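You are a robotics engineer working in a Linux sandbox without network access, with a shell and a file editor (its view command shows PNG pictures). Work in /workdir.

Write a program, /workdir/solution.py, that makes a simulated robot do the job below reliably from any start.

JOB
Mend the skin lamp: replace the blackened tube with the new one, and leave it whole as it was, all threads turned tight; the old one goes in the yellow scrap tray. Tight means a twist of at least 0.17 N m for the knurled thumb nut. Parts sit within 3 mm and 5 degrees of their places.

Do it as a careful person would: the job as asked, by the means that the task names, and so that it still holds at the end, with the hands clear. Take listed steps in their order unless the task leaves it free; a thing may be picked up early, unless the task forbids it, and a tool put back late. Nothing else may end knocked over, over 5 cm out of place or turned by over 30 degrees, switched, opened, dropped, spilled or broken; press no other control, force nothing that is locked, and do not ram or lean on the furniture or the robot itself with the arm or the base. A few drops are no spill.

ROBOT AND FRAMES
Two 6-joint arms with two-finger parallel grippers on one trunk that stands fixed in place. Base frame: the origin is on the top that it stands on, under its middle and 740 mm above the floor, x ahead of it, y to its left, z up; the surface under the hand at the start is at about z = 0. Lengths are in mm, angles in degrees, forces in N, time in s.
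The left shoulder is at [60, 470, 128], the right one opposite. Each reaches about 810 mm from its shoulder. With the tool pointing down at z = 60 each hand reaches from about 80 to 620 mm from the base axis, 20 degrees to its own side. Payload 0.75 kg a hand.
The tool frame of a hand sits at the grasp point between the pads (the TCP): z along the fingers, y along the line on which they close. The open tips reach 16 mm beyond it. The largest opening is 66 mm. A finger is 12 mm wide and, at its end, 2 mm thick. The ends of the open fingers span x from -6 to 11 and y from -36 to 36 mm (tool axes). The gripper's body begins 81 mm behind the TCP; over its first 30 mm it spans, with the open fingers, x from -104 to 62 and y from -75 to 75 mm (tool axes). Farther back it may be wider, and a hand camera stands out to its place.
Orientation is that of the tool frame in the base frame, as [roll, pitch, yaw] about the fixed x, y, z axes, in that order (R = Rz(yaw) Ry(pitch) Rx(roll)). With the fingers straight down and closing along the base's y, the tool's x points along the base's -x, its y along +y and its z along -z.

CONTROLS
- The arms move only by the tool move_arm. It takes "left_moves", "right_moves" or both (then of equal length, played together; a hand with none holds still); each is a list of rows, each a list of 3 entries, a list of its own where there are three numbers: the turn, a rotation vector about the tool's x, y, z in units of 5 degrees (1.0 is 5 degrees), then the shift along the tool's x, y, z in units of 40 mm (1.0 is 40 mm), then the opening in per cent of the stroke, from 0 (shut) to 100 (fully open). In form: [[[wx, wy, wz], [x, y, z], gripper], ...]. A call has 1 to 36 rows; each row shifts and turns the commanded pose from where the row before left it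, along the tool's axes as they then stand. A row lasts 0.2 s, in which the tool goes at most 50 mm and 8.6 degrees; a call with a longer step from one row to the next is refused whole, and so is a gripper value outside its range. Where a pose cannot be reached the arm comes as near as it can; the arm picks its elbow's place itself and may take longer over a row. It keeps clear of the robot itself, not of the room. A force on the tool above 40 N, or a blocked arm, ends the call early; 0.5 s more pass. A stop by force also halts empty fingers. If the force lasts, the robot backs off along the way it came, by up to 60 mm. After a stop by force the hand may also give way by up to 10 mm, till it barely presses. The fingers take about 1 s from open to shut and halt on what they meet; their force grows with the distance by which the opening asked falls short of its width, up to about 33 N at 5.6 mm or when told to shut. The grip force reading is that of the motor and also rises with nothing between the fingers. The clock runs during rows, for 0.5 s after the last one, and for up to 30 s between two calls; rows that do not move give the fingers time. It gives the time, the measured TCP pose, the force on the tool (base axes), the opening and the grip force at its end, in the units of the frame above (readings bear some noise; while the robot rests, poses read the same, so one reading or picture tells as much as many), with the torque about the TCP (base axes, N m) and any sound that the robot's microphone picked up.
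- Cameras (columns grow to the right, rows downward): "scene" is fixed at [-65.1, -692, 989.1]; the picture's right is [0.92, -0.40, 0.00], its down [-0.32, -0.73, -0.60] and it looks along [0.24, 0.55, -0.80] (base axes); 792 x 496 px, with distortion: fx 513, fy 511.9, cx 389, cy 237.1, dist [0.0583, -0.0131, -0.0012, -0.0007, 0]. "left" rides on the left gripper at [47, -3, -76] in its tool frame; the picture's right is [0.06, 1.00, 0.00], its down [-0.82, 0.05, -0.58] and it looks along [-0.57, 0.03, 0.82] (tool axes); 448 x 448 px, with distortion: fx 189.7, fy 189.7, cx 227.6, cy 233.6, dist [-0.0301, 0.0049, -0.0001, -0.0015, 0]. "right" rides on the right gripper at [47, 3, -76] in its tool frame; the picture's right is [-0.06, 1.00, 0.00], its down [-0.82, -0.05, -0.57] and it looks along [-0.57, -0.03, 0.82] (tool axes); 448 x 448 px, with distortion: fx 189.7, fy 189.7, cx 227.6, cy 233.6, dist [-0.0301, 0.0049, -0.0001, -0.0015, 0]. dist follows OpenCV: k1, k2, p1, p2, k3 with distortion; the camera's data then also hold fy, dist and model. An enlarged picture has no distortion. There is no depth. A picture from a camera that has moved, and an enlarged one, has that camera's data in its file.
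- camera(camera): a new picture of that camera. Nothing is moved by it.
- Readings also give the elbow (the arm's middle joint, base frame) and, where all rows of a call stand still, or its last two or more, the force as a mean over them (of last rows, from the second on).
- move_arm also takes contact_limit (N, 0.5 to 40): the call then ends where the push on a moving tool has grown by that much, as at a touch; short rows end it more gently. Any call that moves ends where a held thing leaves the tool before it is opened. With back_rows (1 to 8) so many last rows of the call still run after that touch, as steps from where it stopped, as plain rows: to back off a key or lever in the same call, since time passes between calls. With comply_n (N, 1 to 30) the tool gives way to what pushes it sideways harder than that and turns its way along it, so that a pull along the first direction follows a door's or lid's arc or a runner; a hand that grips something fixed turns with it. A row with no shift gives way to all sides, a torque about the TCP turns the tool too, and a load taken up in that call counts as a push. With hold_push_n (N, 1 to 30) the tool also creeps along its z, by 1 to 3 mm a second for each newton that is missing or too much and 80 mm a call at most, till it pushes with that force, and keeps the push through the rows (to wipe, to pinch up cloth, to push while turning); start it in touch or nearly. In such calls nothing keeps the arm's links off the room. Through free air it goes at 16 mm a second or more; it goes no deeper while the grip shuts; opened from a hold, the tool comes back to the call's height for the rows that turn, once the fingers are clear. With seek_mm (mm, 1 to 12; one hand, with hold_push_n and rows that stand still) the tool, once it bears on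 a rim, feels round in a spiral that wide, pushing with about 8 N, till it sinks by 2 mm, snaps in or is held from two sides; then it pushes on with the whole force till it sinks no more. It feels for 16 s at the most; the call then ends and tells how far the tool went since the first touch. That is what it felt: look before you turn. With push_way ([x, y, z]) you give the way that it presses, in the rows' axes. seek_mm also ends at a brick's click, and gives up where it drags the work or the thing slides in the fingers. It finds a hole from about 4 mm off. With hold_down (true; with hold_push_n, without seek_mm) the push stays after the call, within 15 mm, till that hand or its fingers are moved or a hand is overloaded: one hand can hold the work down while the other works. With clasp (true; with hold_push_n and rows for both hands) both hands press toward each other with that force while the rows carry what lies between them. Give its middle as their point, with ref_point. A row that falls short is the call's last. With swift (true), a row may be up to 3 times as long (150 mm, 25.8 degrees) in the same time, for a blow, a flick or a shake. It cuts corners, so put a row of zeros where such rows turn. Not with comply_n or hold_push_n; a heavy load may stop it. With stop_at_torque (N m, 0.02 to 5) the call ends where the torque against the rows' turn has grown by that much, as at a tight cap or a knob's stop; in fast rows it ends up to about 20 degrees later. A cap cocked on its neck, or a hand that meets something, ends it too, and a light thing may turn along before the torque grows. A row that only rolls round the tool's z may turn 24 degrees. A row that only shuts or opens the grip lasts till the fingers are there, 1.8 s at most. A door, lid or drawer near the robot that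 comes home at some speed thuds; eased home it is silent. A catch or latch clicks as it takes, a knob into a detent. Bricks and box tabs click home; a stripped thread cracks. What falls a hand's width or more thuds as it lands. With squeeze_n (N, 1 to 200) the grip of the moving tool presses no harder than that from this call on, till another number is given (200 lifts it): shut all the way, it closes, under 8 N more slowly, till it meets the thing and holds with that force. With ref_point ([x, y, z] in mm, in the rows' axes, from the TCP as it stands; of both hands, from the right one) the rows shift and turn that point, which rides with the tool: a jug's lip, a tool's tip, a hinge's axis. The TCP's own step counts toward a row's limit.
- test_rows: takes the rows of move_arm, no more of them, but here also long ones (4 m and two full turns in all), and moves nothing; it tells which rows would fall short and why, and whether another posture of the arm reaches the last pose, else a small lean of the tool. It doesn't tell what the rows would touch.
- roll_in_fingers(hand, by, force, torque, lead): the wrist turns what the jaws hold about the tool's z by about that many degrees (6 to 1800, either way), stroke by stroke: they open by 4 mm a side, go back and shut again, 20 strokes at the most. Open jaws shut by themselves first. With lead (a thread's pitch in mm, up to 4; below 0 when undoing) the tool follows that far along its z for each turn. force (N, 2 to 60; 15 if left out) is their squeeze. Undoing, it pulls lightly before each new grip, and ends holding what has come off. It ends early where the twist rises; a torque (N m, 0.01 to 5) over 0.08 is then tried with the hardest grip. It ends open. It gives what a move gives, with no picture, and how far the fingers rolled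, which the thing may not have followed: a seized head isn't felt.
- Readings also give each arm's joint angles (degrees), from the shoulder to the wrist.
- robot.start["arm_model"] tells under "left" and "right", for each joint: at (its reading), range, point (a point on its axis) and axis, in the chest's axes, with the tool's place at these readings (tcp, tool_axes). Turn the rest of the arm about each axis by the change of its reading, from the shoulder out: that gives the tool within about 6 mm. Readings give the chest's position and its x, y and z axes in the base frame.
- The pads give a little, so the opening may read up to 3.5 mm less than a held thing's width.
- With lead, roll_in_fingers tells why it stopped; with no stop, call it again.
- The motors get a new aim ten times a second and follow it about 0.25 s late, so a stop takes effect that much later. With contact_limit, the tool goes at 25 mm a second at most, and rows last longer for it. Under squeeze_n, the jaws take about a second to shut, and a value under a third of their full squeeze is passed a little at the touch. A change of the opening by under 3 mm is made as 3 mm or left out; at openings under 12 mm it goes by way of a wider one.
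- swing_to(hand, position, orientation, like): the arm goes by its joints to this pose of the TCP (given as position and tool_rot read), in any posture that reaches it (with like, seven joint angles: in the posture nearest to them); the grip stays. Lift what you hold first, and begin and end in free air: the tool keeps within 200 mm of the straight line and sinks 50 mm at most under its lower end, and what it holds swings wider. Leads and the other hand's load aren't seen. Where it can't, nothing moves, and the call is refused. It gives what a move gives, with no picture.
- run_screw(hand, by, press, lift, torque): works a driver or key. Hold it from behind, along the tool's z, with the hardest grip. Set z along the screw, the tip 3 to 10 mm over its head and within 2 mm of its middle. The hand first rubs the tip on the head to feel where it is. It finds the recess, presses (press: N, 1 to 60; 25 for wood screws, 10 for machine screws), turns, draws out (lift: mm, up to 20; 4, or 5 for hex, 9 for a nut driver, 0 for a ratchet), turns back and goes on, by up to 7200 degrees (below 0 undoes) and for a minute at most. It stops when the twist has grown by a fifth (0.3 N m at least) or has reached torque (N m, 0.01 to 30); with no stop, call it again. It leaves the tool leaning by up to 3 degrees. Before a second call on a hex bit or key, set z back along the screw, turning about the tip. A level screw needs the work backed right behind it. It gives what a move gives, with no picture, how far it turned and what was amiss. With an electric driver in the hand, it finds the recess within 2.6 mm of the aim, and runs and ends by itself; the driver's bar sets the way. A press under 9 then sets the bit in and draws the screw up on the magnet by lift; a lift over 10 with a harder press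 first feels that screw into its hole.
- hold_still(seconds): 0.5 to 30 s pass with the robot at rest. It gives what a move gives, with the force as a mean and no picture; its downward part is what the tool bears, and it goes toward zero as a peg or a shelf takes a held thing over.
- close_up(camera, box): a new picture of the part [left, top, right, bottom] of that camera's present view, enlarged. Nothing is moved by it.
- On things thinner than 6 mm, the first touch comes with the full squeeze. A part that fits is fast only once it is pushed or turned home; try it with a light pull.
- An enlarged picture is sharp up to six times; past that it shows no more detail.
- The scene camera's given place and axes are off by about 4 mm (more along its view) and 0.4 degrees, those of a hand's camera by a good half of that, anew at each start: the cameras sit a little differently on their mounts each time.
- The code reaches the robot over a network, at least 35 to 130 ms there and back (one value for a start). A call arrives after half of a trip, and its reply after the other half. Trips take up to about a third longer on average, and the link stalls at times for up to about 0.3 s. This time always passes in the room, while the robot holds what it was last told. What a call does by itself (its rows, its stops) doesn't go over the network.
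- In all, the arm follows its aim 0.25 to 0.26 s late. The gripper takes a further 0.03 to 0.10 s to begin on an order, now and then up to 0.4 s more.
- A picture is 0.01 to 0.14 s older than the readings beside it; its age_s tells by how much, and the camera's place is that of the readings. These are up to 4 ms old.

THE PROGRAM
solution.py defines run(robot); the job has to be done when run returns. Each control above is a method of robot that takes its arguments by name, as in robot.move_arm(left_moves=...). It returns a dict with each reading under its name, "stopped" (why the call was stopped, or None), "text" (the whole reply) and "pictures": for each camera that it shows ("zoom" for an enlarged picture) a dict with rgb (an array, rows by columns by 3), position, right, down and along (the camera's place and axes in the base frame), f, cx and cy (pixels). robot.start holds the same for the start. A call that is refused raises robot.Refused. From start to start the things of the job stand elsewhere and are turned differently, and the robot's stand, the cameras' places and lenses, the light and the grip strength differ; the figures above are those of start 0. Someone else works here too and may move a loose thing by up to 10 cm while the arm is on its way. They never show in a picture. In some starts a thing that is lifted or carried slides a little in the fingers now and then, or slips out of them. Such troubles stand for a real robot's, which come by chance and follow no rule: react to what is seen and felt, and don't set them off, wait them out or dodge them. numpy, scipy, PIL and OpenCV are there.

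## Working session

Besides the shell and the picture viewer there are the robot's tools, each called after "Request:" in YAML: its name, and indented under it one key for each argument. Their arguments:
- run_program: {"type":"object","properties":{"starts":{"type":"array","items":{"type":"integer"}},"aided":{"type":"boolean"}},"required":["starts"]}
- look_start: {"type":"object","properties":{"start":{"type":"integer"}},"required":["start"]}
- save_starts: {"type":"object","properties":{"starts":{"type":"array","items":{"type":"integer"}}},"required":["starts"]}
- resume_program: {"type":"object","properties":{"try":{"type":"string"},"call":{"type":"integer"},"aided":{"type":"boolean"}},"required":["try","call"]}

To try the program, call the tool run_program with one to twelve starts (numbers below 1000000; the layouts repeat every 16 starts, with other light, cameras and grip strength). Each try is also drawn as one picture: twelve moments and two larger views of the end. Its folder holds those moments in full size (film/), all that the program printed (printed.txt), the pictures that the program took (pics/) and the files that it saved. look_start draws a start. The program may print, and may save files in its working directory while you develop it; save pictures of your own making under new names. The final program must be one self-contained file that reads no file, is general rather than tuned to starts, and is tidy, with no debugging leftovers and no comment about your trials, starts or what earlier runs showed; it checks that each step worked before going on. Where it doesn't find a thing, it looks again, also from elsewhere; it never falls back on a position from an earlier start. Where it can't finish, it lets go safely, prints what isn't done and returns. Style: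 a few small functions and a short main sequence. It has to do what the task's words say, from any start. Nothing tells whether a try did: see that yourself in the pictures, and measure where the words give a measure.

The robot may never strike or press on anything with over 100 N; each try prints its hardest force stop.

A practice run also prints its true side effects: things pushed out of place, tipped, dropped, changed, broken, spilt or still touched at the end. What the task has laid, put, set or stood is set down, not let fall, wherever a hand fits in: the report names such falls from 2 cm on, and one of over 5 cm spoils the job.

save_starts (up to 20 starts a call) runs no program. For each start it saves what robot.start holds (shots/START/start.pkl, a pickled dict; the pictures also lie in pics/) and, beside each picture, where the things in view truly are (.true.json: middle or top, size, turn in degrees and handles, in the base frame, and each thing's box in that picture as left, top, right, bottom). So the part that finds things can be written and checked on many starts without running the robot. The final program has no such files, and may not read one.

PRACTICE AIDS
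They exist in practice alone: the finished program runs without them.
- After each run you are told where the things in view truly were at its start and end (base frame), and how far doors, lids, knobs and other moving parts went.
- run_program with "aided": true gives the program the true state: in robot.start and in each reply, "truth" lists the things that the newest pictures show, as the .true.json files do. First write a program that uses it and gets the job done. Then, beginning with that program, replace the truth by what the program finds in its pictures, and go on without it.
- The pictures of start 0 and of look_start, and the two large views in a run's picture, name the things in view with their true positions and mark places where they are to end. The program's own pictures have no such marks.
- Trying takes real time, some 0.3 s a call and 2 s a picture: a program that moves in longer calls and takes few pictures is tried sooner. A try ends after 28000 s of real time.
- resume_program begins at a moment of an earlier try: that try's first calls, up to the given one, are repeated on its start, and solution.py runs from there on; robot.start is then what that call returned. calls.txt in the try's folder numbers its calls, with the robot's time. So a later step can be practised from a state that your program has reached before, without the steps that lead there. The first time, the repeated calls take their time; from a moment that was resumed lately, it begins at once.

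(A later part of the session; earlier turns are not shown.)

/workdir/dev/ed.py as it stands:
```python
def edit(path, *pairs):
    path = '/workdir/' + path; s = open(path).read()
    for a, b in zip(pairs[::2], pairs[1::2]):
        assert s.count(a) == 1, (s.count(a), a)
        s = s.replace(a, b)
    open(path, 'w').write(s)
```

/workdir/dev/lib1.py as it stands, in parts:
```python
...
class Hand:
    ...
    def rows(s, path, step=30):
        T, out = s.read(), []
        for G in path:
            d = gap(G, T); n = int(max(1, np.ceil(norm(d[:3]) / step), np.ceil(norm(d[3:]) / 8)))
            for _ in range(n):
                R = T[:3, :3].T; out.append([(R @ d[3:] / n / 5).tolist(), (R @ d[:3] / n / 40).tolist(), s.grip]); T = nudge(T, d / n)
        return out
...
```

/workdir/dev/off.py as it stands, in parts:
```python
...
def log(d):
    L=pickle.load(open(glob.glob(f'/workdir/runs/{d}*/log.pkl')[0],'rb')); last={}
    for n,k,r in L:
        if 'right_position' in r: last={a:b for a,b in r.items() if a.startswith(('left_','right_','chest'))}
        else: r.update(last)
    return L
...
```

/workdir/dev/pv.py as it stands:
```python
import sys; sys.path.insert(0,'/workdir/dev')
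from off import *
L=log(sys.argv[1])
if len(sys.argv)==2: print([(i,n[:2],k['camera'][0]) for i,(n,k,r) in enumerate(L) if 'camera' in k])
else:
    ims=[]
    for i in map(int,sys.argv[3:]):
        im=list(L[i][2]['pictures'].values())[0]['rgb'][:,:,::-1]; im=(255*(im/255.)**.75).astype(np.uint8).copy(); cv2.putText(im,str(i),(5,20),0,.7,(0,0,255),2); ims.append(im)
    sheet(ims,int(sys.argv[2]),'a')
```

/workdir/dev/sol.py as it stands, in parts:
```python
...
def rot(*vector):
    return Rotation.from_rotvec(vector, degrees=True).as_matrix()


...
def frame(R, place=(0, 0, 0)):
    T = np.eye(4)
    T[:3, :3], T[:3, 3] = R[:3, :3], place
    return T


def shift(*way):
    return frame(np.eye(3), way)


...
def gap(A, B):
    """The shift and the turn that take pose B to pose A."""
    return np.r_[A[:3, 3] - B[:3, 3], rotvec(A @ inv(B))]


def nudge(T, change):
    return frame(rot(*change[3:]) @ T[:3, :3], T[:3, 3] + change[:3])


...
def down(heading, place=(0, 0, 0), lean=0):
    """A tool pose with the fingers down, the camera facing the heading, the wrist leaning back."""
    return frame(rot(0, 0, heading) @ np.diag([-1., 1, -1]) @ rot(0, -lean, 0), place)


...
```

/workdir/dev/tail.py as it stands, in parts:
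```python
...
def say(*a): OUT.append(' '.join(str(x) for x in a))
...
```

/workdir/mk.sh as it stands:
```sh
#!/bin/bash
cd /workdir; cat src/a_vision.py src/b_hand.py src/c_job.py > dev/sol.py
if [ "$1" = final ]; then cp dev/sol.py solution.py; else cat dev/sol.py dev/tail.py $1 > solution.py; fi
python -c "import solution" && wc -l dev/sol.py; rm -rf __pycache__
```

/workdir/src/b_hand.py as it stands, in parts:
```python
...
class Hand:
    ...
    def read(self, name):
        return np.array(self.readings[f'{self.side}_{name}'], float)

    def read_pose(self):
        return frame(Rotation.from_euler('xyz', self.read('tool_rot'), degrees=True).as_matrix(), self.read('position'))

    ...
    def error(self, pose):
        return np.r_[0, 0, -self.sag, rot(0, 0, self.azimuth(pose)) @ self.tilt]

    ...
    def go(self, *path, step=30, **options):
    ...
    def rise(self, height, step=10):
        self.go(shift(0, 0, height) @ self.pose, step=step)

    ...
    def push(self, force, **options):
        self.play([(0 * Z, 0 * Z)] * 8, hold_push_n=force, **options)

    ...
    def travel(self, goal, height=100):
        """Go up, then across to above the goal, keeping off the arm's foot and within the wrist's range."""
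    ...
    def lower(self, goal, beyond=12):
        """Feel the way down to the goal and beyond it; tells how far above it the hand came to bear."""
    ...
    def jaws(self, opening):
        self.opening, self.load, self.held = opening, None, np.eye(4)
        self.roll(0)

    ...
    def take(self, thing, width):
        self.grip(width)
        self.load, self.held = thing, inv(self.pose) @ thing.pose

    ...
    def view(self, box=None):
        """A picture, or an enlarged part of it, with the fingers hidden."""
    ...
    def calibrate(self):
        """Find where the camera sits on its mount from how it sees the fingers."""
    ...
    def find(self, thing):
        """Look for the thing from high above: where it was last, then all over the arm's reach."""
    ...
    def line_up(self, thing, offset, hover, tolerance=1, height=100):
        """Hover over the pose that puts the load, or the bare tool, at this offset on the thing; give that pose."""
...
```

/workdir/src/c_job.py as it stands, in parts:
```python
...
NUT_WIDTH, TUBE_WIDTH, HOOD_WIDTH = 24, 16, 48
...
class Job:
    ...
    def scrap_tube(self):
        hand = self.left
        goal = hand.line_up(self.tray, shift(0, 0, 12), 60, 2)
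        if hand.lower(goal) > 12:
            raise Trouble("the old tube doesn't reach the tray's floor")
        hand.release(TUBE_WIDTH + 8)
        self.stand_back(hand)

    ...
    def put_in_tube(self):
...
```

```bash
cd /workdir/runs && sed -n '/== take_out_tube/,/TROUBLE/p' 018_start32/trace.txt | cut -c1-330; grep -v truth 009_start10/printed.txt | cut -c1-170 | sed -n '/hold/,$p'
```

```text
== take_out_tube [] #158
  #159 310.0 l go<travel<look_down [169.6, 162.9, 315.6] J 70.3 F [-2.2, 8.9, -8.7] Mz -0.07 w 66.0   
  @160 tray 300 [268.1, 170.6, -11.2, 1.1, -0.8, 87.3] [(156, 0.94), (85, 0.56)] [([254.0, 160.0, 14.0], -90.0, 0)]
  #161 311.5 l roll<jaws<line_up [169.6, 162.9, 315.6] J 70.3 F [-2.5, 8.9, -8.1] Mz -0.05 w 66.0   
  #162 318.3 l go<travel<line_up [184.8, -25.9, 129.2] J -33.6 F [0.8, -1.9, 4.3] Mz -0.12 w 66.0   
  @163 lamp 20 [130.4, -131.0, 3.4, 0.7, -1.4, 86.9] [(554, 0.81), (190, 0.27)] [([132.0, -206.0, 28.0], -90.0, 0)]
  lined lamp [ 1.82 -2.69 -1.4  -0.45  0.92  3.25] tilt [-2.69 -0.93  0.  ] sag -6.7 held [0.0, 0.0, 0.0, 0.0, 0.0, 0.0]
  #164 319.5 r roll<jaws<line_up [299.1, -726.3, 76.1] J -138.7 F [0.2, 0.0, -6.4] Mz -0.06 w 66.0   
  #165 326.7 r go<travel<line_up [143.2, -209.7, 123.5] J 143.6 F [-2.3, -8.0, -0.1] Mz 0.03 w 66.0   
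  @166 lamp 20 [130.4, -141.8, -0.5, 0.2, -0.4, 90.3] [(427, 0.9), (234, 0.54)] [([132.0, -206.0, 28.0], -90.0, 0)]
  #167 329.2 r go<settle<line_up [152.8, -204.3, 84.2] J 134.0 F [1.1, 1.1, 5.8] Mz 0.06 w 66.0   
  #168 331.2 r go<settle<line_up [151.7, -209.7, 79.3] J 133.7 F [0.7, 2.0, 4.7] Mz 0.12 w 66.0   
  @169 lamp 20 [131.3, -141.6, 0.4, 0.1, -0.1, 90.0] [(346, 0.88), (86, 0.2)] [([132.0, -206.0, 28.0], -90.0, 0)]
  lined lamp [-0.87 -0.37 -0.6  -0.14  0.15  0.38] tilt [-1.45 -0.52  0.  ] sag 0.7 held [0.0, 0.0, 0.0, 0.0, 0.0, 0.0]
  #170 333.2 r roll<jaws<take_out_tube [153.2, -210.1, 78.9] J 134.2 F [0.2, 1.5, 3.4] Mz 0.03 w 0.0   
  #171 338.2 r go<lower<take_out_tube [152.4, -208.5, 31.3] J 130.7 F [-0.4, 1.4, 0.7] Mz 0.01 w 0.0 {'contact_limit': 6} stopped in row 22 (right hand): the force on the tool changed by as much as was asked; the commanded pose now lies on the row's line, as far along as  
  short 1.4 [-0.17  0.83  1.4   0.23 -0.06  0.24]
  #172 340.8 l go<travel<take_out_tube [182.7, -91.6, 101.0] J -27.1 F [0.4, -2.6, 4.0] Mz -0.06 w 66.0   
  @173 lamp 20 [130.9, -132.7, -0.0, 0.2, -0.4, 87.0] [(407, 0.77), (213, 0.34)] [([132.0, -206.0, 28.0], -90.0, 0)]
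  #174 341.9 l roll<jaws<line_up [182.7, -91.7, 100.6] J -27.1 F [0.3, -2.9, 5.8] Mz -0.09 w 66.0   
  #175 344.1 l go<travel<line_up [180.8, -120.9, 89.9] J -28.2 F [-2.4, 8.2, 2.3] Mz -0.1 w 66.0   
  @176 lamp 20 [131.6, -132.8, 0.0, 0.3, 0.2, 87.0] [(328, 0.71), (60, 0.13)] [([132.0, -206.0, 28.0], -90.0, 0)]
  #177 346.4 l go<settle<line_up [180.8, -127.2, 63.7] J -32.1 F [-0.4, -0.3, 4.2] Mz -0.09 w 66.0   
  #178 348.4 l go<settle<line_up [182.8, -122.6, 58.0] J -31.9 F [0.8, -4.4, 3.5] Mz -0.08 w 66.0   
  #179 350.4 l go<settle<line_up [181.9, -123.8, 60.7] J -31.5 F [1.6, -5.0, 3.2] Mz -0.07 w 66.0   
  @180 lamp 20 [131.5, -132.8, 0.3, -0.3, 0.8, 86.9] [(286, 0.7), (69, 0.16)] [([132.0, -206.0, 28.0], -90.0, 0)]
  #181 352.8 l go<settle<line_up [183.1, -123.3, 59.2] J -33.2 F [1.3, -3.1, 0.8] Mz 0.03 w 66.0   
  @182 lamp 20 [132.5, -132.7, 0.0, -0.0, -0.1, 86.9] [(288, 0.7), (222, 0.5)] [([132.0, -206.0, 28.0], -90.0, 0)]
  lined lamp [ 0.16 -0.03 -1.5   0.08  0.29  0.15] tilt [-2.34 -1.26  0.  ] sag -6.6 held [0.0, 0.0, 0.0, 0.0, 0.0, 0.0]
  #183 354.2 l roll<jaws<take_out_tube [183.2, -123.3, 59.2] J -32.9 F [2.1, -4.3, 1.3] Mz -0.06 w 29.9   
  #184 357.2 l go<lower<take_out_tube [183.9, -124.1, 36.0] J -36.5 F [0.1, -1.5, 3.2] Mz -0.11 w 29.9 {'contact_limit': 6}  
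  #185 358.4 l go<lower<take_out_tube [184.2, -123.5, 30.1] J -37.4 F [-0.6, 1.3, 2.1] Mz 0.07 w 29.9 {'contact_limit': 6}  
  short -0.6 [ 1.26 -0.23 -0.6  -0.29 -0.4  -0.26]
  #186 359.9 r push<take_out_tube<run [155.1, -203.5, 31.3] J 130.0 F [0.8, 1.8, 0.2] Mz 0.0 w 0.0 {'hold_push_n': 28, 'hold_down': True} stopped in row 5 (right hand): the force on the tool passed its limit at 40 N (the readings are from after the stop); the commanded pose is now the me ['stops so far: 1, the hardest at 40 N']
  #187 361.1 l roll<jaws<grip [183.8, -123.8, 30.2] J -37.9 F [1.6, -4.7, 0.5] Mz -0.14 w 14.3   ['stops so far: 1, the hardest at 40 N']
  #188 362.1 l go<rise<take_out_tube [183.7, -123.8, 30.1] J -37.6 F [-0.1, -1.9, -2.7] Mz 0.1 w 14.3   ['stops so far: 1, the hardest at 40 N']
  #189 363.1 l go<rise<take_out_tube [183.4, -122.1, 30.3] J -36.4 F [0.2, -1.5, -6.3] Mz 0.24 w 14.3   ['stops so far: 1, the hardest at 40 N']
  #190 364.1 l go<rise<take_out_tube [182.9, -121.0, 30.2] J -35.7 F [1.7, -5.8, -9.4] Mz 0.21 w 14.3   ['stops so far: 1, the hardest at 40 N']
  #191 365.1 l go<rise<take_out_tube [182.6, -119.2, 30.5] J -35.2 F [1.4, -6.7, -11.0] Mz 0.26 w 14.3   ['stops so far: 1, the hardest at 40 N']
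  #192 366.1 l go<rise<take_out_tube [182.6, -117.2, 30.5] J -34.3 F [0.0, -3.8, -13.3] Mz 0.16 w 14.3   ['stops so far: 1, the hardest at 40 N']
  #193 367.1 l go<rise<take_out_tube [182.3, -115.5, 30.6] J -33.4 F [1.1, -4.8, -15.6] Mz 0.23 w 14.3   ['stops so far: 1, the hardest at 40 N']
  #194 368.1 l go<rise<take_out_tube [181.8, -114.7, 30.8] J -32.8 F [3.4, -7.8, -18.6] Mz 0.25 w 14.3   ['stops so far: 1, the hardest at 40 N']
  #195 369.1 l go<rise<take_out_tube [181.5, -114.4, 31.3] J -32.4 F [1.4, -11.0, -21.8] Mz 0.26 w 14.3   ['stops so far: 1, the hardest at 40 N']
  #196 370.1 l go<rise<take_out_tube [181.4, -113.1, 31.1] J -31.9 F [3.6, -15.2, -21.9] Mz 0.2 w 14.3   ['stops so far: 1, the hardest at 40 N']
  #197 371.1 l go<rise<take_out_tube [181.1, -112.2, 31.1] J -31.4 F [4.5, -19.3, -23.3] Mz 0.19 w 14.3   ['stops so far: 1, the hardest at 40 N']
  #198 372.1 l go<rise<take_out_tube [181.1, -111.7, 31.6] J -31.1 F [4.7, -21.7, -28.1] Mz 0.23 w 14.3   ['stops so far: 1, the hardest at 40 N']
  #199 373.1 l go<rise<take_out_tube [180.9, -111.1, 31.7] J -30.7 F [6.4, -25.5, -30.1] Mz 0.27 w 14.3   ['stops so far: 1, the hardest at 40 N']
  #200 374.1 l go<rise<take_out_tube [181.2, -110.5, 31.7] J -30.2 F [0.1, -3.7, -1.3] Mz -0.08 w 14.3  stopped in row 2 (left hand): the force on the tool passed its limit at 40 N (the readings are from after the stop); the commanded pose is now the mea ['stops so far: 2, the hardest at 40 N']
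!! TROUBLE ('stopped in row 2 (left hand): the force on the tool passed its limit at 40 N (the readings are from after the stop); the commanded pose is now the measured one',) #200
#29 hold 283.6 [ 156.9 -205.5   31. ] F [-0.6, -7.3, 28.6] M [-0.24, 0.1, 0.08] w 0.0 26.1 None []
#30 grip 284.5 [ 184.9 -130.    39.9] F [1.2, -2.0, 5.2] M [0.21, 0.15, -0.06] w 14.3 33.1 None []
#32 pull 285.5 [ 184.8 -130.    39.9] F [-0.2, 1.3, 1.9] M [-0.3, 0.07, -0.04] w 14.3 32.7 None []
       [ 156.91 -205.47   30.88] [ -0.5 -11.9  31.5]
#34 pull 286.5 [ 184.5 -129.5   40. ] F [0.7, -2.2, -2.3] M [-0.57, -0.13, 0.15] w 14.3 32.9 None []
       [ 157.11 -204.97   30.98] [ -3.1 -10.5  31.2]
#36 pull 287.6 [ 184.1 -128.3   39.9] F [0.7, -4.6, -5.9] M [-0.58, -0.11, 0.16] w 14.3 33.1 None []
       [ 157.31 -203.87   31.08] [-0.7 -7.9 29.1]
#38 pull 288.8 [ 183.5 -127.3   39.8] F [2.0, -6.4, -9.9] M [-0.52, -0.14, 0.26] w 14.3 33.7 None []
       [ 157.31 -203.07   31.08] [-2.  -9.7 33.9]
#40 pull 289.8 [ 183.2 -126.1   40.1] F [1.2, -8.0, -11.2] M [-0.51, -0.08, 0.27] w 14.3 33.5 None []
       [ 157.71 -201.97   30.98] [ 0.1 -7.4 29.5]
#42 pull 290.8 [ 182.6 -124.6   40.2] F [1.5, -9.5, -13.9] M [-0.48, -0.16, 0.26] w 14.3 33.2 None []
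       [ 157.91 -200.67   30.88] [-2.  -8.1 30.5]
#44 pull 291.9 [ 182.2 -123.7   40.3] F [2.5, -12.2, -16.7] M [-0.5, -0.19, 0.38] w 14.3 33.1 None []
       [ 157.81 -199.77   30.98] [-1.7 -8.  32.1]
#46 pull 292.9 [ 181.4 -122.5   40.3] F [0.4, -9.3, -19.8] M [-0.53, -0.12, 0.34] w 14.3 32.8 None []
       [ 158.11 -198.67   30.88] [-1.9 -7.2 30.6]
#48 pull 293.9 [ 182.  -125.5   62.2] F [0.1, -1.7, -7.1] M [-0.27, -0.04, 0.07] w 14.3 32.6 None ['heard: pop']
       [ 158.11 -198.37   30.78] [ -4.  -10.4  35.2]
#51 off 295.9 [ 152.3 -210.3   68.7] F [-0.7, -0.5, -7.4] M [0.22, -0.01, -0.06] w 0.0 26.4 None []
#55 tray 304.4 [256.7 170.6  19.4] F [-0.6, -1.2, -0.6] M [0.18, -0.13, 0.23] w 14.3 33.2 stopped in row 16 (left hand): the force on the tool changed by as much as was a
#59 end 308.7 [247.5 327.7 221.7] F [-1.6, -0.4, -4.6] M [-0.17, -0.09, -0.01] w 30.1 0.0 None []
```

View /workdir/runs/018_start32/film.png

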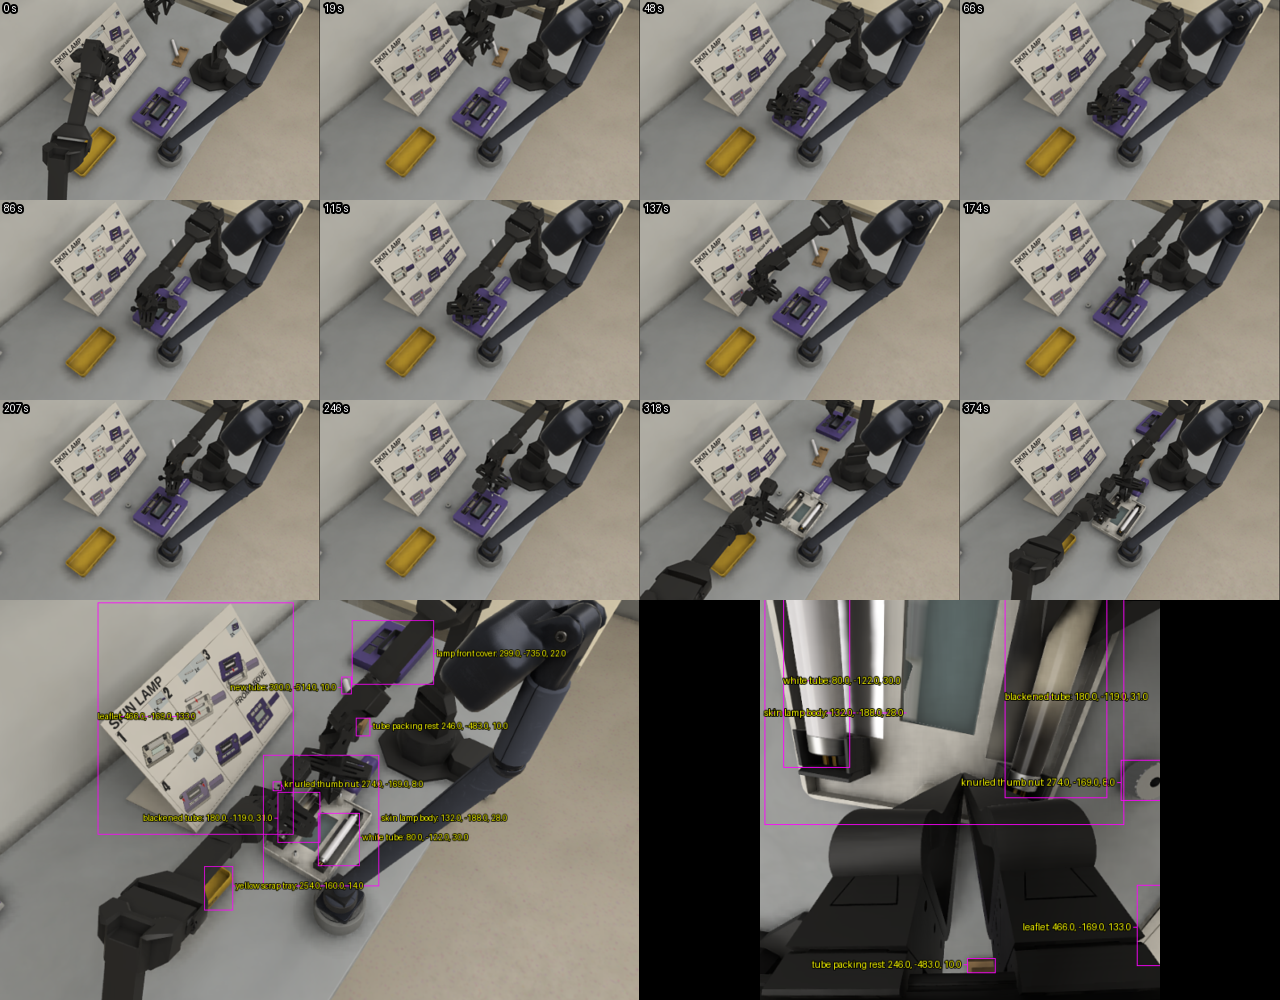

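```bash
cd /workdir/runs && for s in 33 34 35; do sed -n '/push<take_out_tube/,/TROUBLE/p' 018_start$s/trace.txt | cut -c1-125 | sed 's/go<rise<take_out_tube//' | awk 'NR<3 || NR%2==0'; done; cd ../dev; python -c "
from off import *
L=log('018_start32')
for i in (171,185,186,187,192,196,199,200): r=L[i][2]; print(i,r['right_position'],r['right_contact_force'],r['left_joint angles'],r['left_moment'],r['left_grasp_force'])
L=log('018_start34')
for i in (200,204,208): r=L[i][2]; print(i,r['right_position'],r['right_contact_force'],r['left_joint angles'],r['left_moment'],r['left_grasp_force'])
"; python pv.py 018_start32 3 169 173 182
```

```text
  #192 351.8 r push<take_out_tube<run [160.7, -208.6, 31.1] J 127.2 F [-0.9, -0.2, 0.2] Mz -0.01 w 0.0 {'hold_push_n': 28, 'h
  #193 352.9 l roll<jaws<grip [180.4, -131.0, 37.5] J -33.5 F [0.7, -3.4, 0.2] Mz -0.16 w 14.4   ['stops so far: 1, the harde
  #195 354.8 l  [180.3, -129.7, 37.5] J -32.8 F [0.6, -3.7, -5.4] Mz 0.24 w 14.4   ['stops so far: 1, th
  #197 356.7 l  [179.8, -126.9, 37.7] J -30.6 F [2.0, -4.1, -10.5] Mz 0.2 w 14.4   ['stops so far: 1, th
  #199 358.6 l  [178.9, -123.9, 38.0] J -29.1 F [1.4, -6.6, -14.8] Mz 0.24 w 14.4   ['stops so far: 1, t
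  #201 360.5 l  [178.5, -122.1, 38.4] J -28.0 F [2.2, -11.0, -19.5] Mz 0.31 w 14.4   ['stops so far: 1, 
  #203 362.4 l  [178.1, -120.8, 38.9] J -27.0 F [4.8, -18.1, -23.5] Mz 0.29 w 14.4   ['stops so far: 1, 
  #205 364.3 l  [177.7, -119.5, 39.6] J -26.2 F [5.3, -26.3, -28.8] Mz 0.33 w 14.4   ['stops so far: 1, 
!! TROUBLE ('stopped in row 2 (left hand): the force on the tool passed its limit at 40 N (the readings are from after the st
  #196 376.0 r push<take_out_tube<run [158.5, -197.3, 31.5] J 134.9 F [0.1, -2.5, -1.1] Mz -0.16 w 0.0 {'hold_push_n': 28, 'h
  #197 377.2 l roll<jaws<grip [181.6, -127.2, 42.1] J -27.0 F [-1.3, 3.3, 1.4] Mz 0.1 w 14.3   ['stops so far: 1, the hardest
  #199 379.2 l  [181.2, -126.1, 42.1] J -26.2 F [-0.2, -3.6, -6.8] Mz 0.21 w 14.3   ['stops so far: 1, t
  #201 381.2 l  [180.3, -122.3, 42.1] J -24.6 F [0.4, -3.8, -11.8] Mz 0.27 w 14.3   ['stops so far: 1, t
  #203 383.2 l  [179.6, -119.9, 42.3] J -23.4 F [0.5, -4.1, -17.4] Mz 0.27 w 14.3   ['stops so far: 1, t
  #205 385.3 l  [178.9, -118.3, 43.1] J -22.2 F [1.4, -9.2, -20.8] Mz 0.32 w 14.3   ['stops so far: 1, t
  #207 387.2 l  [178.5, -117.1, 43.2] J -21.1 F [4.8, -18.1, -24.4] Mz 0.26 w 14.3   ['stops so far: 1, 
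  #209 389.6 l  [177.6, -116.0, 43.7] J -20.5 F [-0.1, 0.9, -2.6] Mz 0.14 w 14.3  stopped in row 2 (left
  #197 368.8 r push<take_out_tube<run [158.3, -200.2, 30.0] J 130.2 F [-1.3, -1.7, 1.0] Mz 0.02 w 0.0 {'hold_push_n': 28, 'ho
  #198 369.7 l roll<jaws<grip [183.6, -124.3, 36.6] J -34.3 F [1.0, -0.1, 1.6] Mz -0.03 w 14.3   ['stops so far: 1, the harde
  #200 371.6 l  [183.2, -123.5, 36.5] J -32.9 F [0.6, -2.6, -7.0] Mz 0.15 w 14.3   ['stops so far: 1, th
  #202 373.5 l  [182.6, -120.0, 36.6] J -31.3 F [1.3, -6.2, -12.2] Mz 0.34 w 14.3   ['stops so far: 1, t
  #204 375.6 l  [182.1, -117.3, 36.9] J -30.4 F [3.7, -14.2, -16.7] Mz 0.25 w 14.3   ['stops so far: 1, 
  #206 377.6 l  [181.3, -115.5, 37.9] J -29.2 F [1.6, -9.8, -21.4] Mz 0.31 w 14.3   ['stops so far: 1, t
  #208 379.5 l  [180.6, -114.4, 38.4] J -28.2 F [4.9, -18.5, -23.5] Mz 0.29 w 14.4   ['stops so far: 1, 
  #210 381.9 l  [180.3, -112.8, 39.1] J -27.1 F [0.9, -1.9, -0.5] Mz 0.04 w 14.4  stopped in row 2 (left
171 [152.4, -208.5, 31.3] [-0.4, 1.4, 0.7] [72.0, 11.3, 0.0, 103.6, 21.3, 29.0, -33.7] [-0.21, -0.19, 0.08] 0.1
185 [151.9, -209.5, 31.2] [-0.7, -0.7, -0.5] [75.1, 36.2, 0.0, 83.6, 23.3, 24.7, -37.4] [-0.19, -0.2, 0.07] 0.1
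186 [155.1, -203.5, 31.3] [0.8, 1.8, 0.2] [75.1, 36.2, 0.0, 83.6, 23.5, 24.6, -37.6] [0.25, 0.05, -0.13] 0.1
187 [155.1, -203.5, 31.3] [0.5, 2.5, 0.9] [75.1, 36.2, 0.0, 83.6, 23.6, 24.6, -37.9] [0.2, 0.01, -0.14] 33.0
192 [155.1, -203.5, 31.3] [0.4, 1.9, 0.5] [75.1, 35.7, 0.0, 83.3, 20.8, 27.7, -34.3] [-0.43, -0.06, 0.16] 32.7
196 [154.3, -202.8, 31.7] [1.3, 2.1, 0.0] [75.1, 35.5, 0.0, 82.5, 18.7, 30.3, -31.9] [-0.33, -0.13, 0.2] 32.7
199 [154.0, -202.6, 31.8] [0.4, 3.5, 2.2] [75.1, 35.5, 0.0, 81.9, 17.7, 32.1, -30.7] [-0.39, -0.14, 0.27] 33.0
200 [153.7, -202.6, 31.9] [-1.6, -1.4, 1.6] [75.1, 35.5, 0.0, 81.8, 17.4, 32.5, -30.2] [0.23, 0.1, -0.08] 33.1
200 [158.6, -197.3, 31.6] [-0.8, -2.0, 0.5] [76.0, 34.4, 0.0, 84.8, 20.0, 22.8, -25.3] [-0.57, -0.24, 0.28] 32.7
204 [158.3, -196.8, 31.9] [-0.8, -1.2, 1.4] [76.0, 34.0, 0.0, 84.3, 17.8, 25.8, -22.7] [-0.52, -0.16, 0.27] 33.0
208 [158.0, -196.0, 32.4] [-1.9, -0.8, 1.5] [76.1, 34.0, 0.0, 83.5, 16.3, 28.2, -20.9] [-0.44, -0.19, 0.32] 33.4
```

View /workdir/runs/018_start33/film.png

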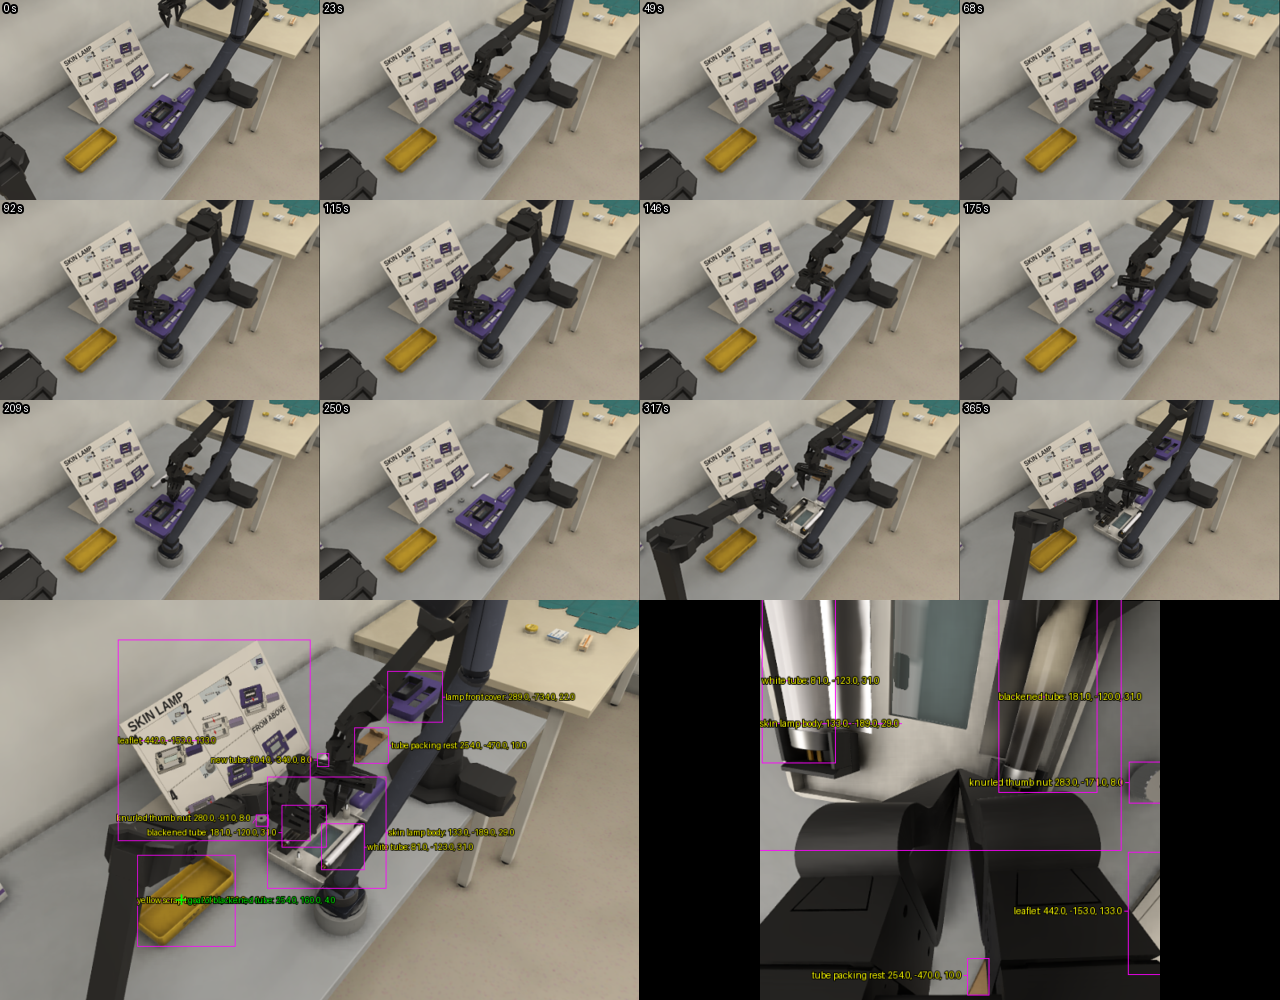

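```bash
cd /workdir/dev && grep -h "== take_out" ../runs/018_start3*/trace.txt; cat > x1.py <<'E'
def _run(robot):
    now = robot.start; robot.start = dict(pickle.load(open('/workdir/runs/018_start32/log.pkl','rb'))[0][2])
    job = Job(robot); left, right, lamp = job.left, job.right, job.lamp; left.readings.update(now)
    lamp.pose = frame(rot(0,0,90),(131,-140,0)); lamp.model, lamp.share = body_edges, .55; job.seat = -50
    left.calibrate(); right.rise(100); right.calibrate()
    left.find(job.tray)
    grip = down(180, (40, job.seat, 30), 18) @ shift(-3, 0, -8)
    left.line_up(lamp, shift(70, 0, 90) @ grip, 0, 10)
    prop = right.line_up(lamp, down(-165, (-78, .42 * job.seat, 14), -12) @ shift(-3, 0, -16), 50, 1.5, 130)
    right.jaws(0); right.lower(prop)
    for u, th in ((40,18),(40,10),(40,0),(30,18),(20,18),(10,18),(0,18)):
        G = lamp.pose @ down(180, (u, job.seat, 30), th) @ shift(-3, 0, -8); rows = []; T = left.read_pose()
        for G in (shift(0,0,60) @ G, shift(0,0,30) @ G, G):
            G = nudge(G, -left.error(G)); d = gap(G, T); rows.append([(d[3:] @ T[:3,:3] / 5).tolist(), (d[:3] @ T[:3,:3] / 40).tolist(), 45]); T = G
        say(u, th, robot.test_rows(left_moves=rows)['text'][:300])
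    goal = left.line_up(lamp, grip, 30)
    left.jaws(TUBE_WIDTH + 14); left.lower(goal, beyond=0)
    for f in (10, 18, 25): right.push(f, hold_down=True)
    job.old_tube.pose = lamp.pose @ shift(0, job.seat, 30)
    left.take(job.old_tube, TUBE_WIDTH); robot.camera(camera='scene')
    for _ in range(20):
        left.go(shift(*.3 * left.read('contact_force')[:2], 4) @ left.pose, step=3); say('      right', right.read('position'), right.read('contact_force'), left.read('joint angles'))
        if 'pop' in left.heard: break
    left.rise(30); left.view()
    left.travel(job.tray.pose @ shift(30, 0, 0) @ inv(left.held))
    right.rise(70, step=5)
    job.scrap_tube()
    job.put_in_tube()
E
../mk.sh dev/x1.py
```

```text
== take_out_tube [] #158
== take_out_tube [] #160
== take_out_tube [] #166
== take_out_tube [] #165
783 dev/sol.py
```

Request:
resume_program:
  try: "018_start32"
  call: 158
  aided: true

```text
start 32: the program ran to its end; ended at 375 s after 47 calls; force stops 1, the hardest at 40 N; side effects: w lamp tube old is still touched; picture: runs/019_start32/film.png
truly, at the start (base frame, mm): lamp front cover middle [134.0, -130.0, 43.0], turned -90.0 degrees; white tube middle [84.0, -130.0, 30.0], turned -90.0 degrees; new tube middle [300.0, -514.0, 10.0], turned 135.0 degrees; knurled thumb nut middle [134.0, -43.0, 53.0], turned -90.0 degrees; knurled thumb nut middle [134.0, -217.0, 53.0], turned -90.0 degrees; blackened tube middle [184.0, -130.0, 30.0], turned -90.0 degrees; yellow scrap tray top [254.0, 160.0, 4.0], turned -90.0 degrees; yellow scrap tray middle [254.0, 160.0, 14.0], turned -90.0 degrees; leaflet middle [466.0, -169.0, 133.0], turned -83.0 degrees; skin lamp body middle [134.0, -198.0, 28.0], turned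 -90.0 degrees; tube packing rest middle [246.0, -483.0, 10.0], turned -77.0 degrees
truly, at the end (base frame, mm): lamp front cover middle [299.0, -735.0, 22.0], turned -90.0 degrees; white tube middle [82.0, -130.0, 30.0], turned -89.0 degrees; new tube middle [300.0, -514.0, 10.0], turned 135.0 degrees; knurled thumb nut middle [274.0, -88.0, 8.0], turned -164.0 degrees; knurled thumb nut middle [274.0, -169.0, 8.0], turned -164.0 degrees; blackened tube middle [182.0, -128.0, 30.0], turned -89.0 degrees; skin lamp body middle [134.0, -197.0, 28.0], turned -89.0 degrees; yellow scrap tray middle [254.0, 160.0, 14.0], turned -90.0 degrees; tube packing rest middle [246.0, -483.0, 10.0], turned -77.0 degrees; leaflet middle [466.0, -169.0, 133.0], turned -83.0 degrees
EXC Trouble('stopped in row 2 (right hand): the force on the tool passed its limit at 40 N (the readings are from after the stop); the commanded pose is n ['_run', 'go', 'play']
calls 47 real 62
```

```bash
cd /workdir/runs && cut -c1-250 019*/trace.txt | sed 's/stopped in row.*changed.*/TOUCH/' | grep -v "settle\|jaws"
```

```text
  #4 310.4 r go<rise<_run [300.0, -727.7, 174.4] J -138.2 F [0.2, -1.1, -6.5] Mz 0.01 w 66.0   
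  #8 318.2 l go<travel<look_down [166.6, 160.5, 316.4] J 71.0 F [-3.3, 9.4, -8.3] Mz -0.05 w 66.0   
  @9 tray 300 [268.6, 170.7, -11.3, 1.6, -0.2, 87.5] [(157, 0.95), (83, 0.55)] [([254.0, 160.0, 14.0], -90.0, 0)]
  #11 325.7 l go<travel<line_up [185.5, -31.9, 120.4] J -16.4 F [0.7, -0.6, 4.2] Mz -0.01 w 66.0   
  @12 lamp 20 [133.3, -131.4, 5.1, 0.2, -1.5, 86.9] [(521, 0.88), (280, 0.47)] [([132.0, -206.0, 28.0], -90.0, 0)]
  lined lamp [-0.46 -6.84 -2.93 -0.12  1.08  3.71] tilt [-2.27 -1.14  0.  ] sag -5.2 held [0.0, 0.0, 0.0, 0.0, 0.0, 0.0]
  #14 334.3 r go<travel<line_up [147.9, -220.8, 128.5] J 141.8 F [0.6, 0.9, 4.5] Mz 0.03 w 66.0   
  @15 lamp 20 [126.0, -142.8, 0.8, -0.2, 1.5, 90.3] [(447, 0.9), (229, 0.54)] [([132.0, -206.0, 28.0], -90.0, 0)]
  @18 lamp 20 [130.5, -141.3, 0.6, 0.3, 0.1, 90.1] [(334, 0.87), (73, 0.18)] [([132.0, -206.0, 28.0], -90.0, 0)]
  @22 lamp 20 [131.0, -141.4, 0.1, 0.0, 0.0, 90.0] [(337, 0.88), (34, 0.08)] [([132.0, -206.0, 28.0], -90.0, 0)]
  lined lamp [-1.22  0.2   0.05  0.11 -0.    0.08] tilt [-1.56 -0.39  0.  ] sag 0.7 held [0.0, 0.0, 0.0, 0.0, 0.0, 0.0]
  #24 352.1 r go<lower<_run [153.7, -223.8, 31.2] J 125.2 F [-1.4, -1.3, -1.9] Mz -0.12 w 0.0 {'contact_limit': 6} TOUCH
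  short 1.5 [-0.02  1.7   1.45  0.29  0.14 -0.29]
40 18 every row is in reach
40 10 every row is in reach
40 0 left hand would fall short: row 1, 2, 3 (row 1: the arm is stretched; short by 6.0 mm and 1.0 degrees; another posture of the arm reaches the last pose)
30 18 every row is in reach
20 18 every row is in reach
10 18 every row is in reach
0 18 left hand would fall short: row 3 (row 3: the arm would meet the other arm; short by 33.0 mm and 0.0 degrees; no clear posture reaches the last pose from here; it does with the tool turned by [-11.0, -10.0, 3.0] degrees about the base axes)
  #33 356.0 l go<travel<line_up [181.0, -103.5, 102.4] J -13.1 F [0.0, -2.3, 4.2] Mz 0.0 w 66.0   
  @34 lamp 20 [134.2, -131.6, -0.2, 0.3, -0.5, 87.1] [(402, 0.76), (332, 0.61)] [([133.0, -205.0, 28.0], -90.0, 0)]
  @36 lamp 20 [133.2, -131.0, 0.6, 0.1, 0.2, 87.0] [(408, 0.79), (59, 0.12)] [([133.0, -205.0, 28.0], -90.0, 0)]
  lined lamp [-0.64 -0.54  0.05 -0.16 -0.49 -0.2 ] tilt [-2.59 -1.47  0.  ] sag -4.4 held [0.0, 0.0, 0.0, 0.0, 0.0, 0.0]
  #38 362.9 l go<lower<_run [186.0, -94.2, 34.9] J -18.2 F [0.2, -2.2, 4.1] Mz -0.03 w 29.9 {'contact_limit': 6}  
  short 0.7 [ 0.56  0.06  0.75 -0.12 -0.01 -0.05]
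  #39 365.1 r push<_run<run [154.3, -221.9, 31.3] J 125.0 F [1.2, -2.5, 13.8] Mz 0.05 w 0.0 {'hold_push_n': 10, 'hold_down': True}  
  #40 367.3 r push<_run<run [154.8, -221.1, 31.3] J 124.9 F [-0.2, -7.3, 24.9] Mz 0.11 w 0.0 {'hold_push_n': 18, 'hold_down': True}  
  #41 369.5 r push<_run<run [155.4, -218.7, 31.1] J 124.6 F [-3.2, -11.0, 29.8] Mz 0.05 w 0.0 {'hold_push_n': 25, 'hold_down': True}  
  #44 371.9 l go<_run<run [186.1, -94.1, 34.1] J -18.4 F [-1.1, 3.9, 1.1] Mz 0.05 w 14.3   
      right [ 155.4 -218.7   31.1] [ -3.9 -14.4  32.6] [ 76.4  40.    0.   68.2   3.4  56.  -18.4]
  #45 372.9 l go<_run<run [186.1, -93.6, 33.9] J -18.3 F [1.5, -5.2, -1.3] Mz 0.05 w 14.3   
      right [ 155.6 -218.2   31.1] [ -3.1 -10.1  32.1] [ 76.4  40.    0.   68.2   3.4  56.2 -18.3]
  #46 373.9 l go<_run<run [185.2, -90.9, 34.1] J -17.8 F [-4.0, 12.9, -7.7] Mz 0.1 w 14.3   
      right [ 155.7 -216.2   31.4] [-2.  -7.1 27.4] [ 76.4  40.    0.   67.9   3.4  57.4 -17.8]
  #47 374.8 l go<_run<run [184.7, -90.4, 34.3] J -17.7 F [-0.1, -0.2, -0.1] Mz 0.03 w 14.3  stopped in row 2 (right hand): the force on the tool passed its limit at 40 N (the readings are from after the stop); the commanded pose is now the me ['stops
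!! TROUBLE ('stopped in row 2 (right hand): the force on the tool passed its limit at 40 N (the readings are from after the stop); the commanded pose is now the measured one',) #47
Traceback (most recent call last):
  File "solution.py", line 838, in run
    try: _run(Logged(robot))
         ~~~~^^^^^^^^^^^^^^^
  File "solution.py", line 864, in _run
    left.go(shift(*.3 * left.read('contact_force')[:2], 4) @ left.pose, step=3); say('      right', right.read('position'), right.read('contact_force'), left.read('joint angles'))
    ~~~~~~~^^^^^^^^^^^^^^^^^^^^^^^^^^^^^^^^^^^^^^^^^^^^^^^^^^^^^^^^^^^^^^^^^^^^
  File "solution.py", line 386, in go
    return self.play(steps, **options)
           ~~~~~~~~~^^^^^^^^^^^^^^^^^^
  File "solution.py", line 373, in play
    raise Trouble(reply['stopped'] or f"the {self.side} arm can't get there")
<run_path>.Trouble: stopped in row 2 (right hand): the force on the tool passed its limit at 40 N (the readings are from after the stop); the commanded pose is now the measured one
```

```bash
cd /workdir/dev && python - <<'E'
from ed import edit
edit('dev/x1.py',"(40, job.seat, 30), 18)","(40, job.seat, 30), 16)","14), -12)","14), -6)",
"((40,18),(40,10),(40,0),(30,18),(20,18),(10,18),(0,18))","((40,16),(30,16),(20,16),(10,16))",
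"for f in (10, 18, 25): right.push(f, hold_down=True)","for f in (10, 18): right.push(f)",
"left.go(shift(*.3 * left.read('contact_force')[:2], 4) @ left.pose, step=3)","left.rise(4, step=3)")
E
../mk.sh dev/x1.py
```

```text
783 dev/sol.py
```

Request:
resume_program:
  try: "018_start32"
  call: 158
  aided: true

```text
start 32: the program ran to its end; ended at 475 s after 98 calls; force stops 0; side effects: none; picture: runs/020_start32/film.png
truly, at the start (base frame, mm): lamp front cover middle [134.0, -130.0, 43.0], turned -90.0 degrees; white tube middle [84.0, -130.0, 30.0], turned -90.0 degrees; new tube middle [300.0, -514.0, 10.0], turned 135.0 degrees; knurled thumb nut middle [134.0, -43.0, 53.0], turned -90.0 degrees; knurled thumb nut middle [134.0, -217.0, 53.0], turned -90.0 degrees; blackened tube middle [184.0, -130.0, 30.0], turned -90.0 degrees; yellow scrap tray top [254.0, 160.0, 4.0], turned -90.0 degrees; yellow scrap tray middle [254.0, 160.0, 14.0], turned -90.0 degrees; leaflet middle [466.0, -169.0, 133.0], turned -83.0 degrees; skin lamp body middle [134.0, -198.0, 28.0], turned -90.0 degrees; tube packing rest middle [246.0, -483.0, 10.0], turned -77.0 degrees
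truly, at the end (base frame, mm): lamp front cover middle [299.0, -735.0, 22.0], turned -90.0 degrees; white tube middle [78.0, -136.0, 30.0], turned -89.0 degrees; new tube middle [178.0, -134.0, 30.0], turned -88.0 degrees; knurled thumb nut middle [274.0, -88.0, 8.0], turned -164.0 degrees; knurled thumb nut middle [274.0, -169.0, 8.0], turned -164.0 degrees; blackened tube middle [256.0, 164.0, 12.0], turned -89.0 degrees; yellow scrap tray top [247.0, 163.0, 4.0], turned -89.0 degrees; skin lamp body middle [130.0, -202.0, 28.0], turned -89.0 degrees; yellow scrap tray middle [247.0, 163.0, 14.0], turned -89.0 degrees; leaflet middle [466.0, -169.0, 133.0], turned -83.0 degrees; tube packing rest middle [246.0, -483.0, 10.0], turned -77.0 degrees; lens tissue box middle [559.0, 420.0, 25.0], turned -79.0 degrees
calls 98 real 153
```

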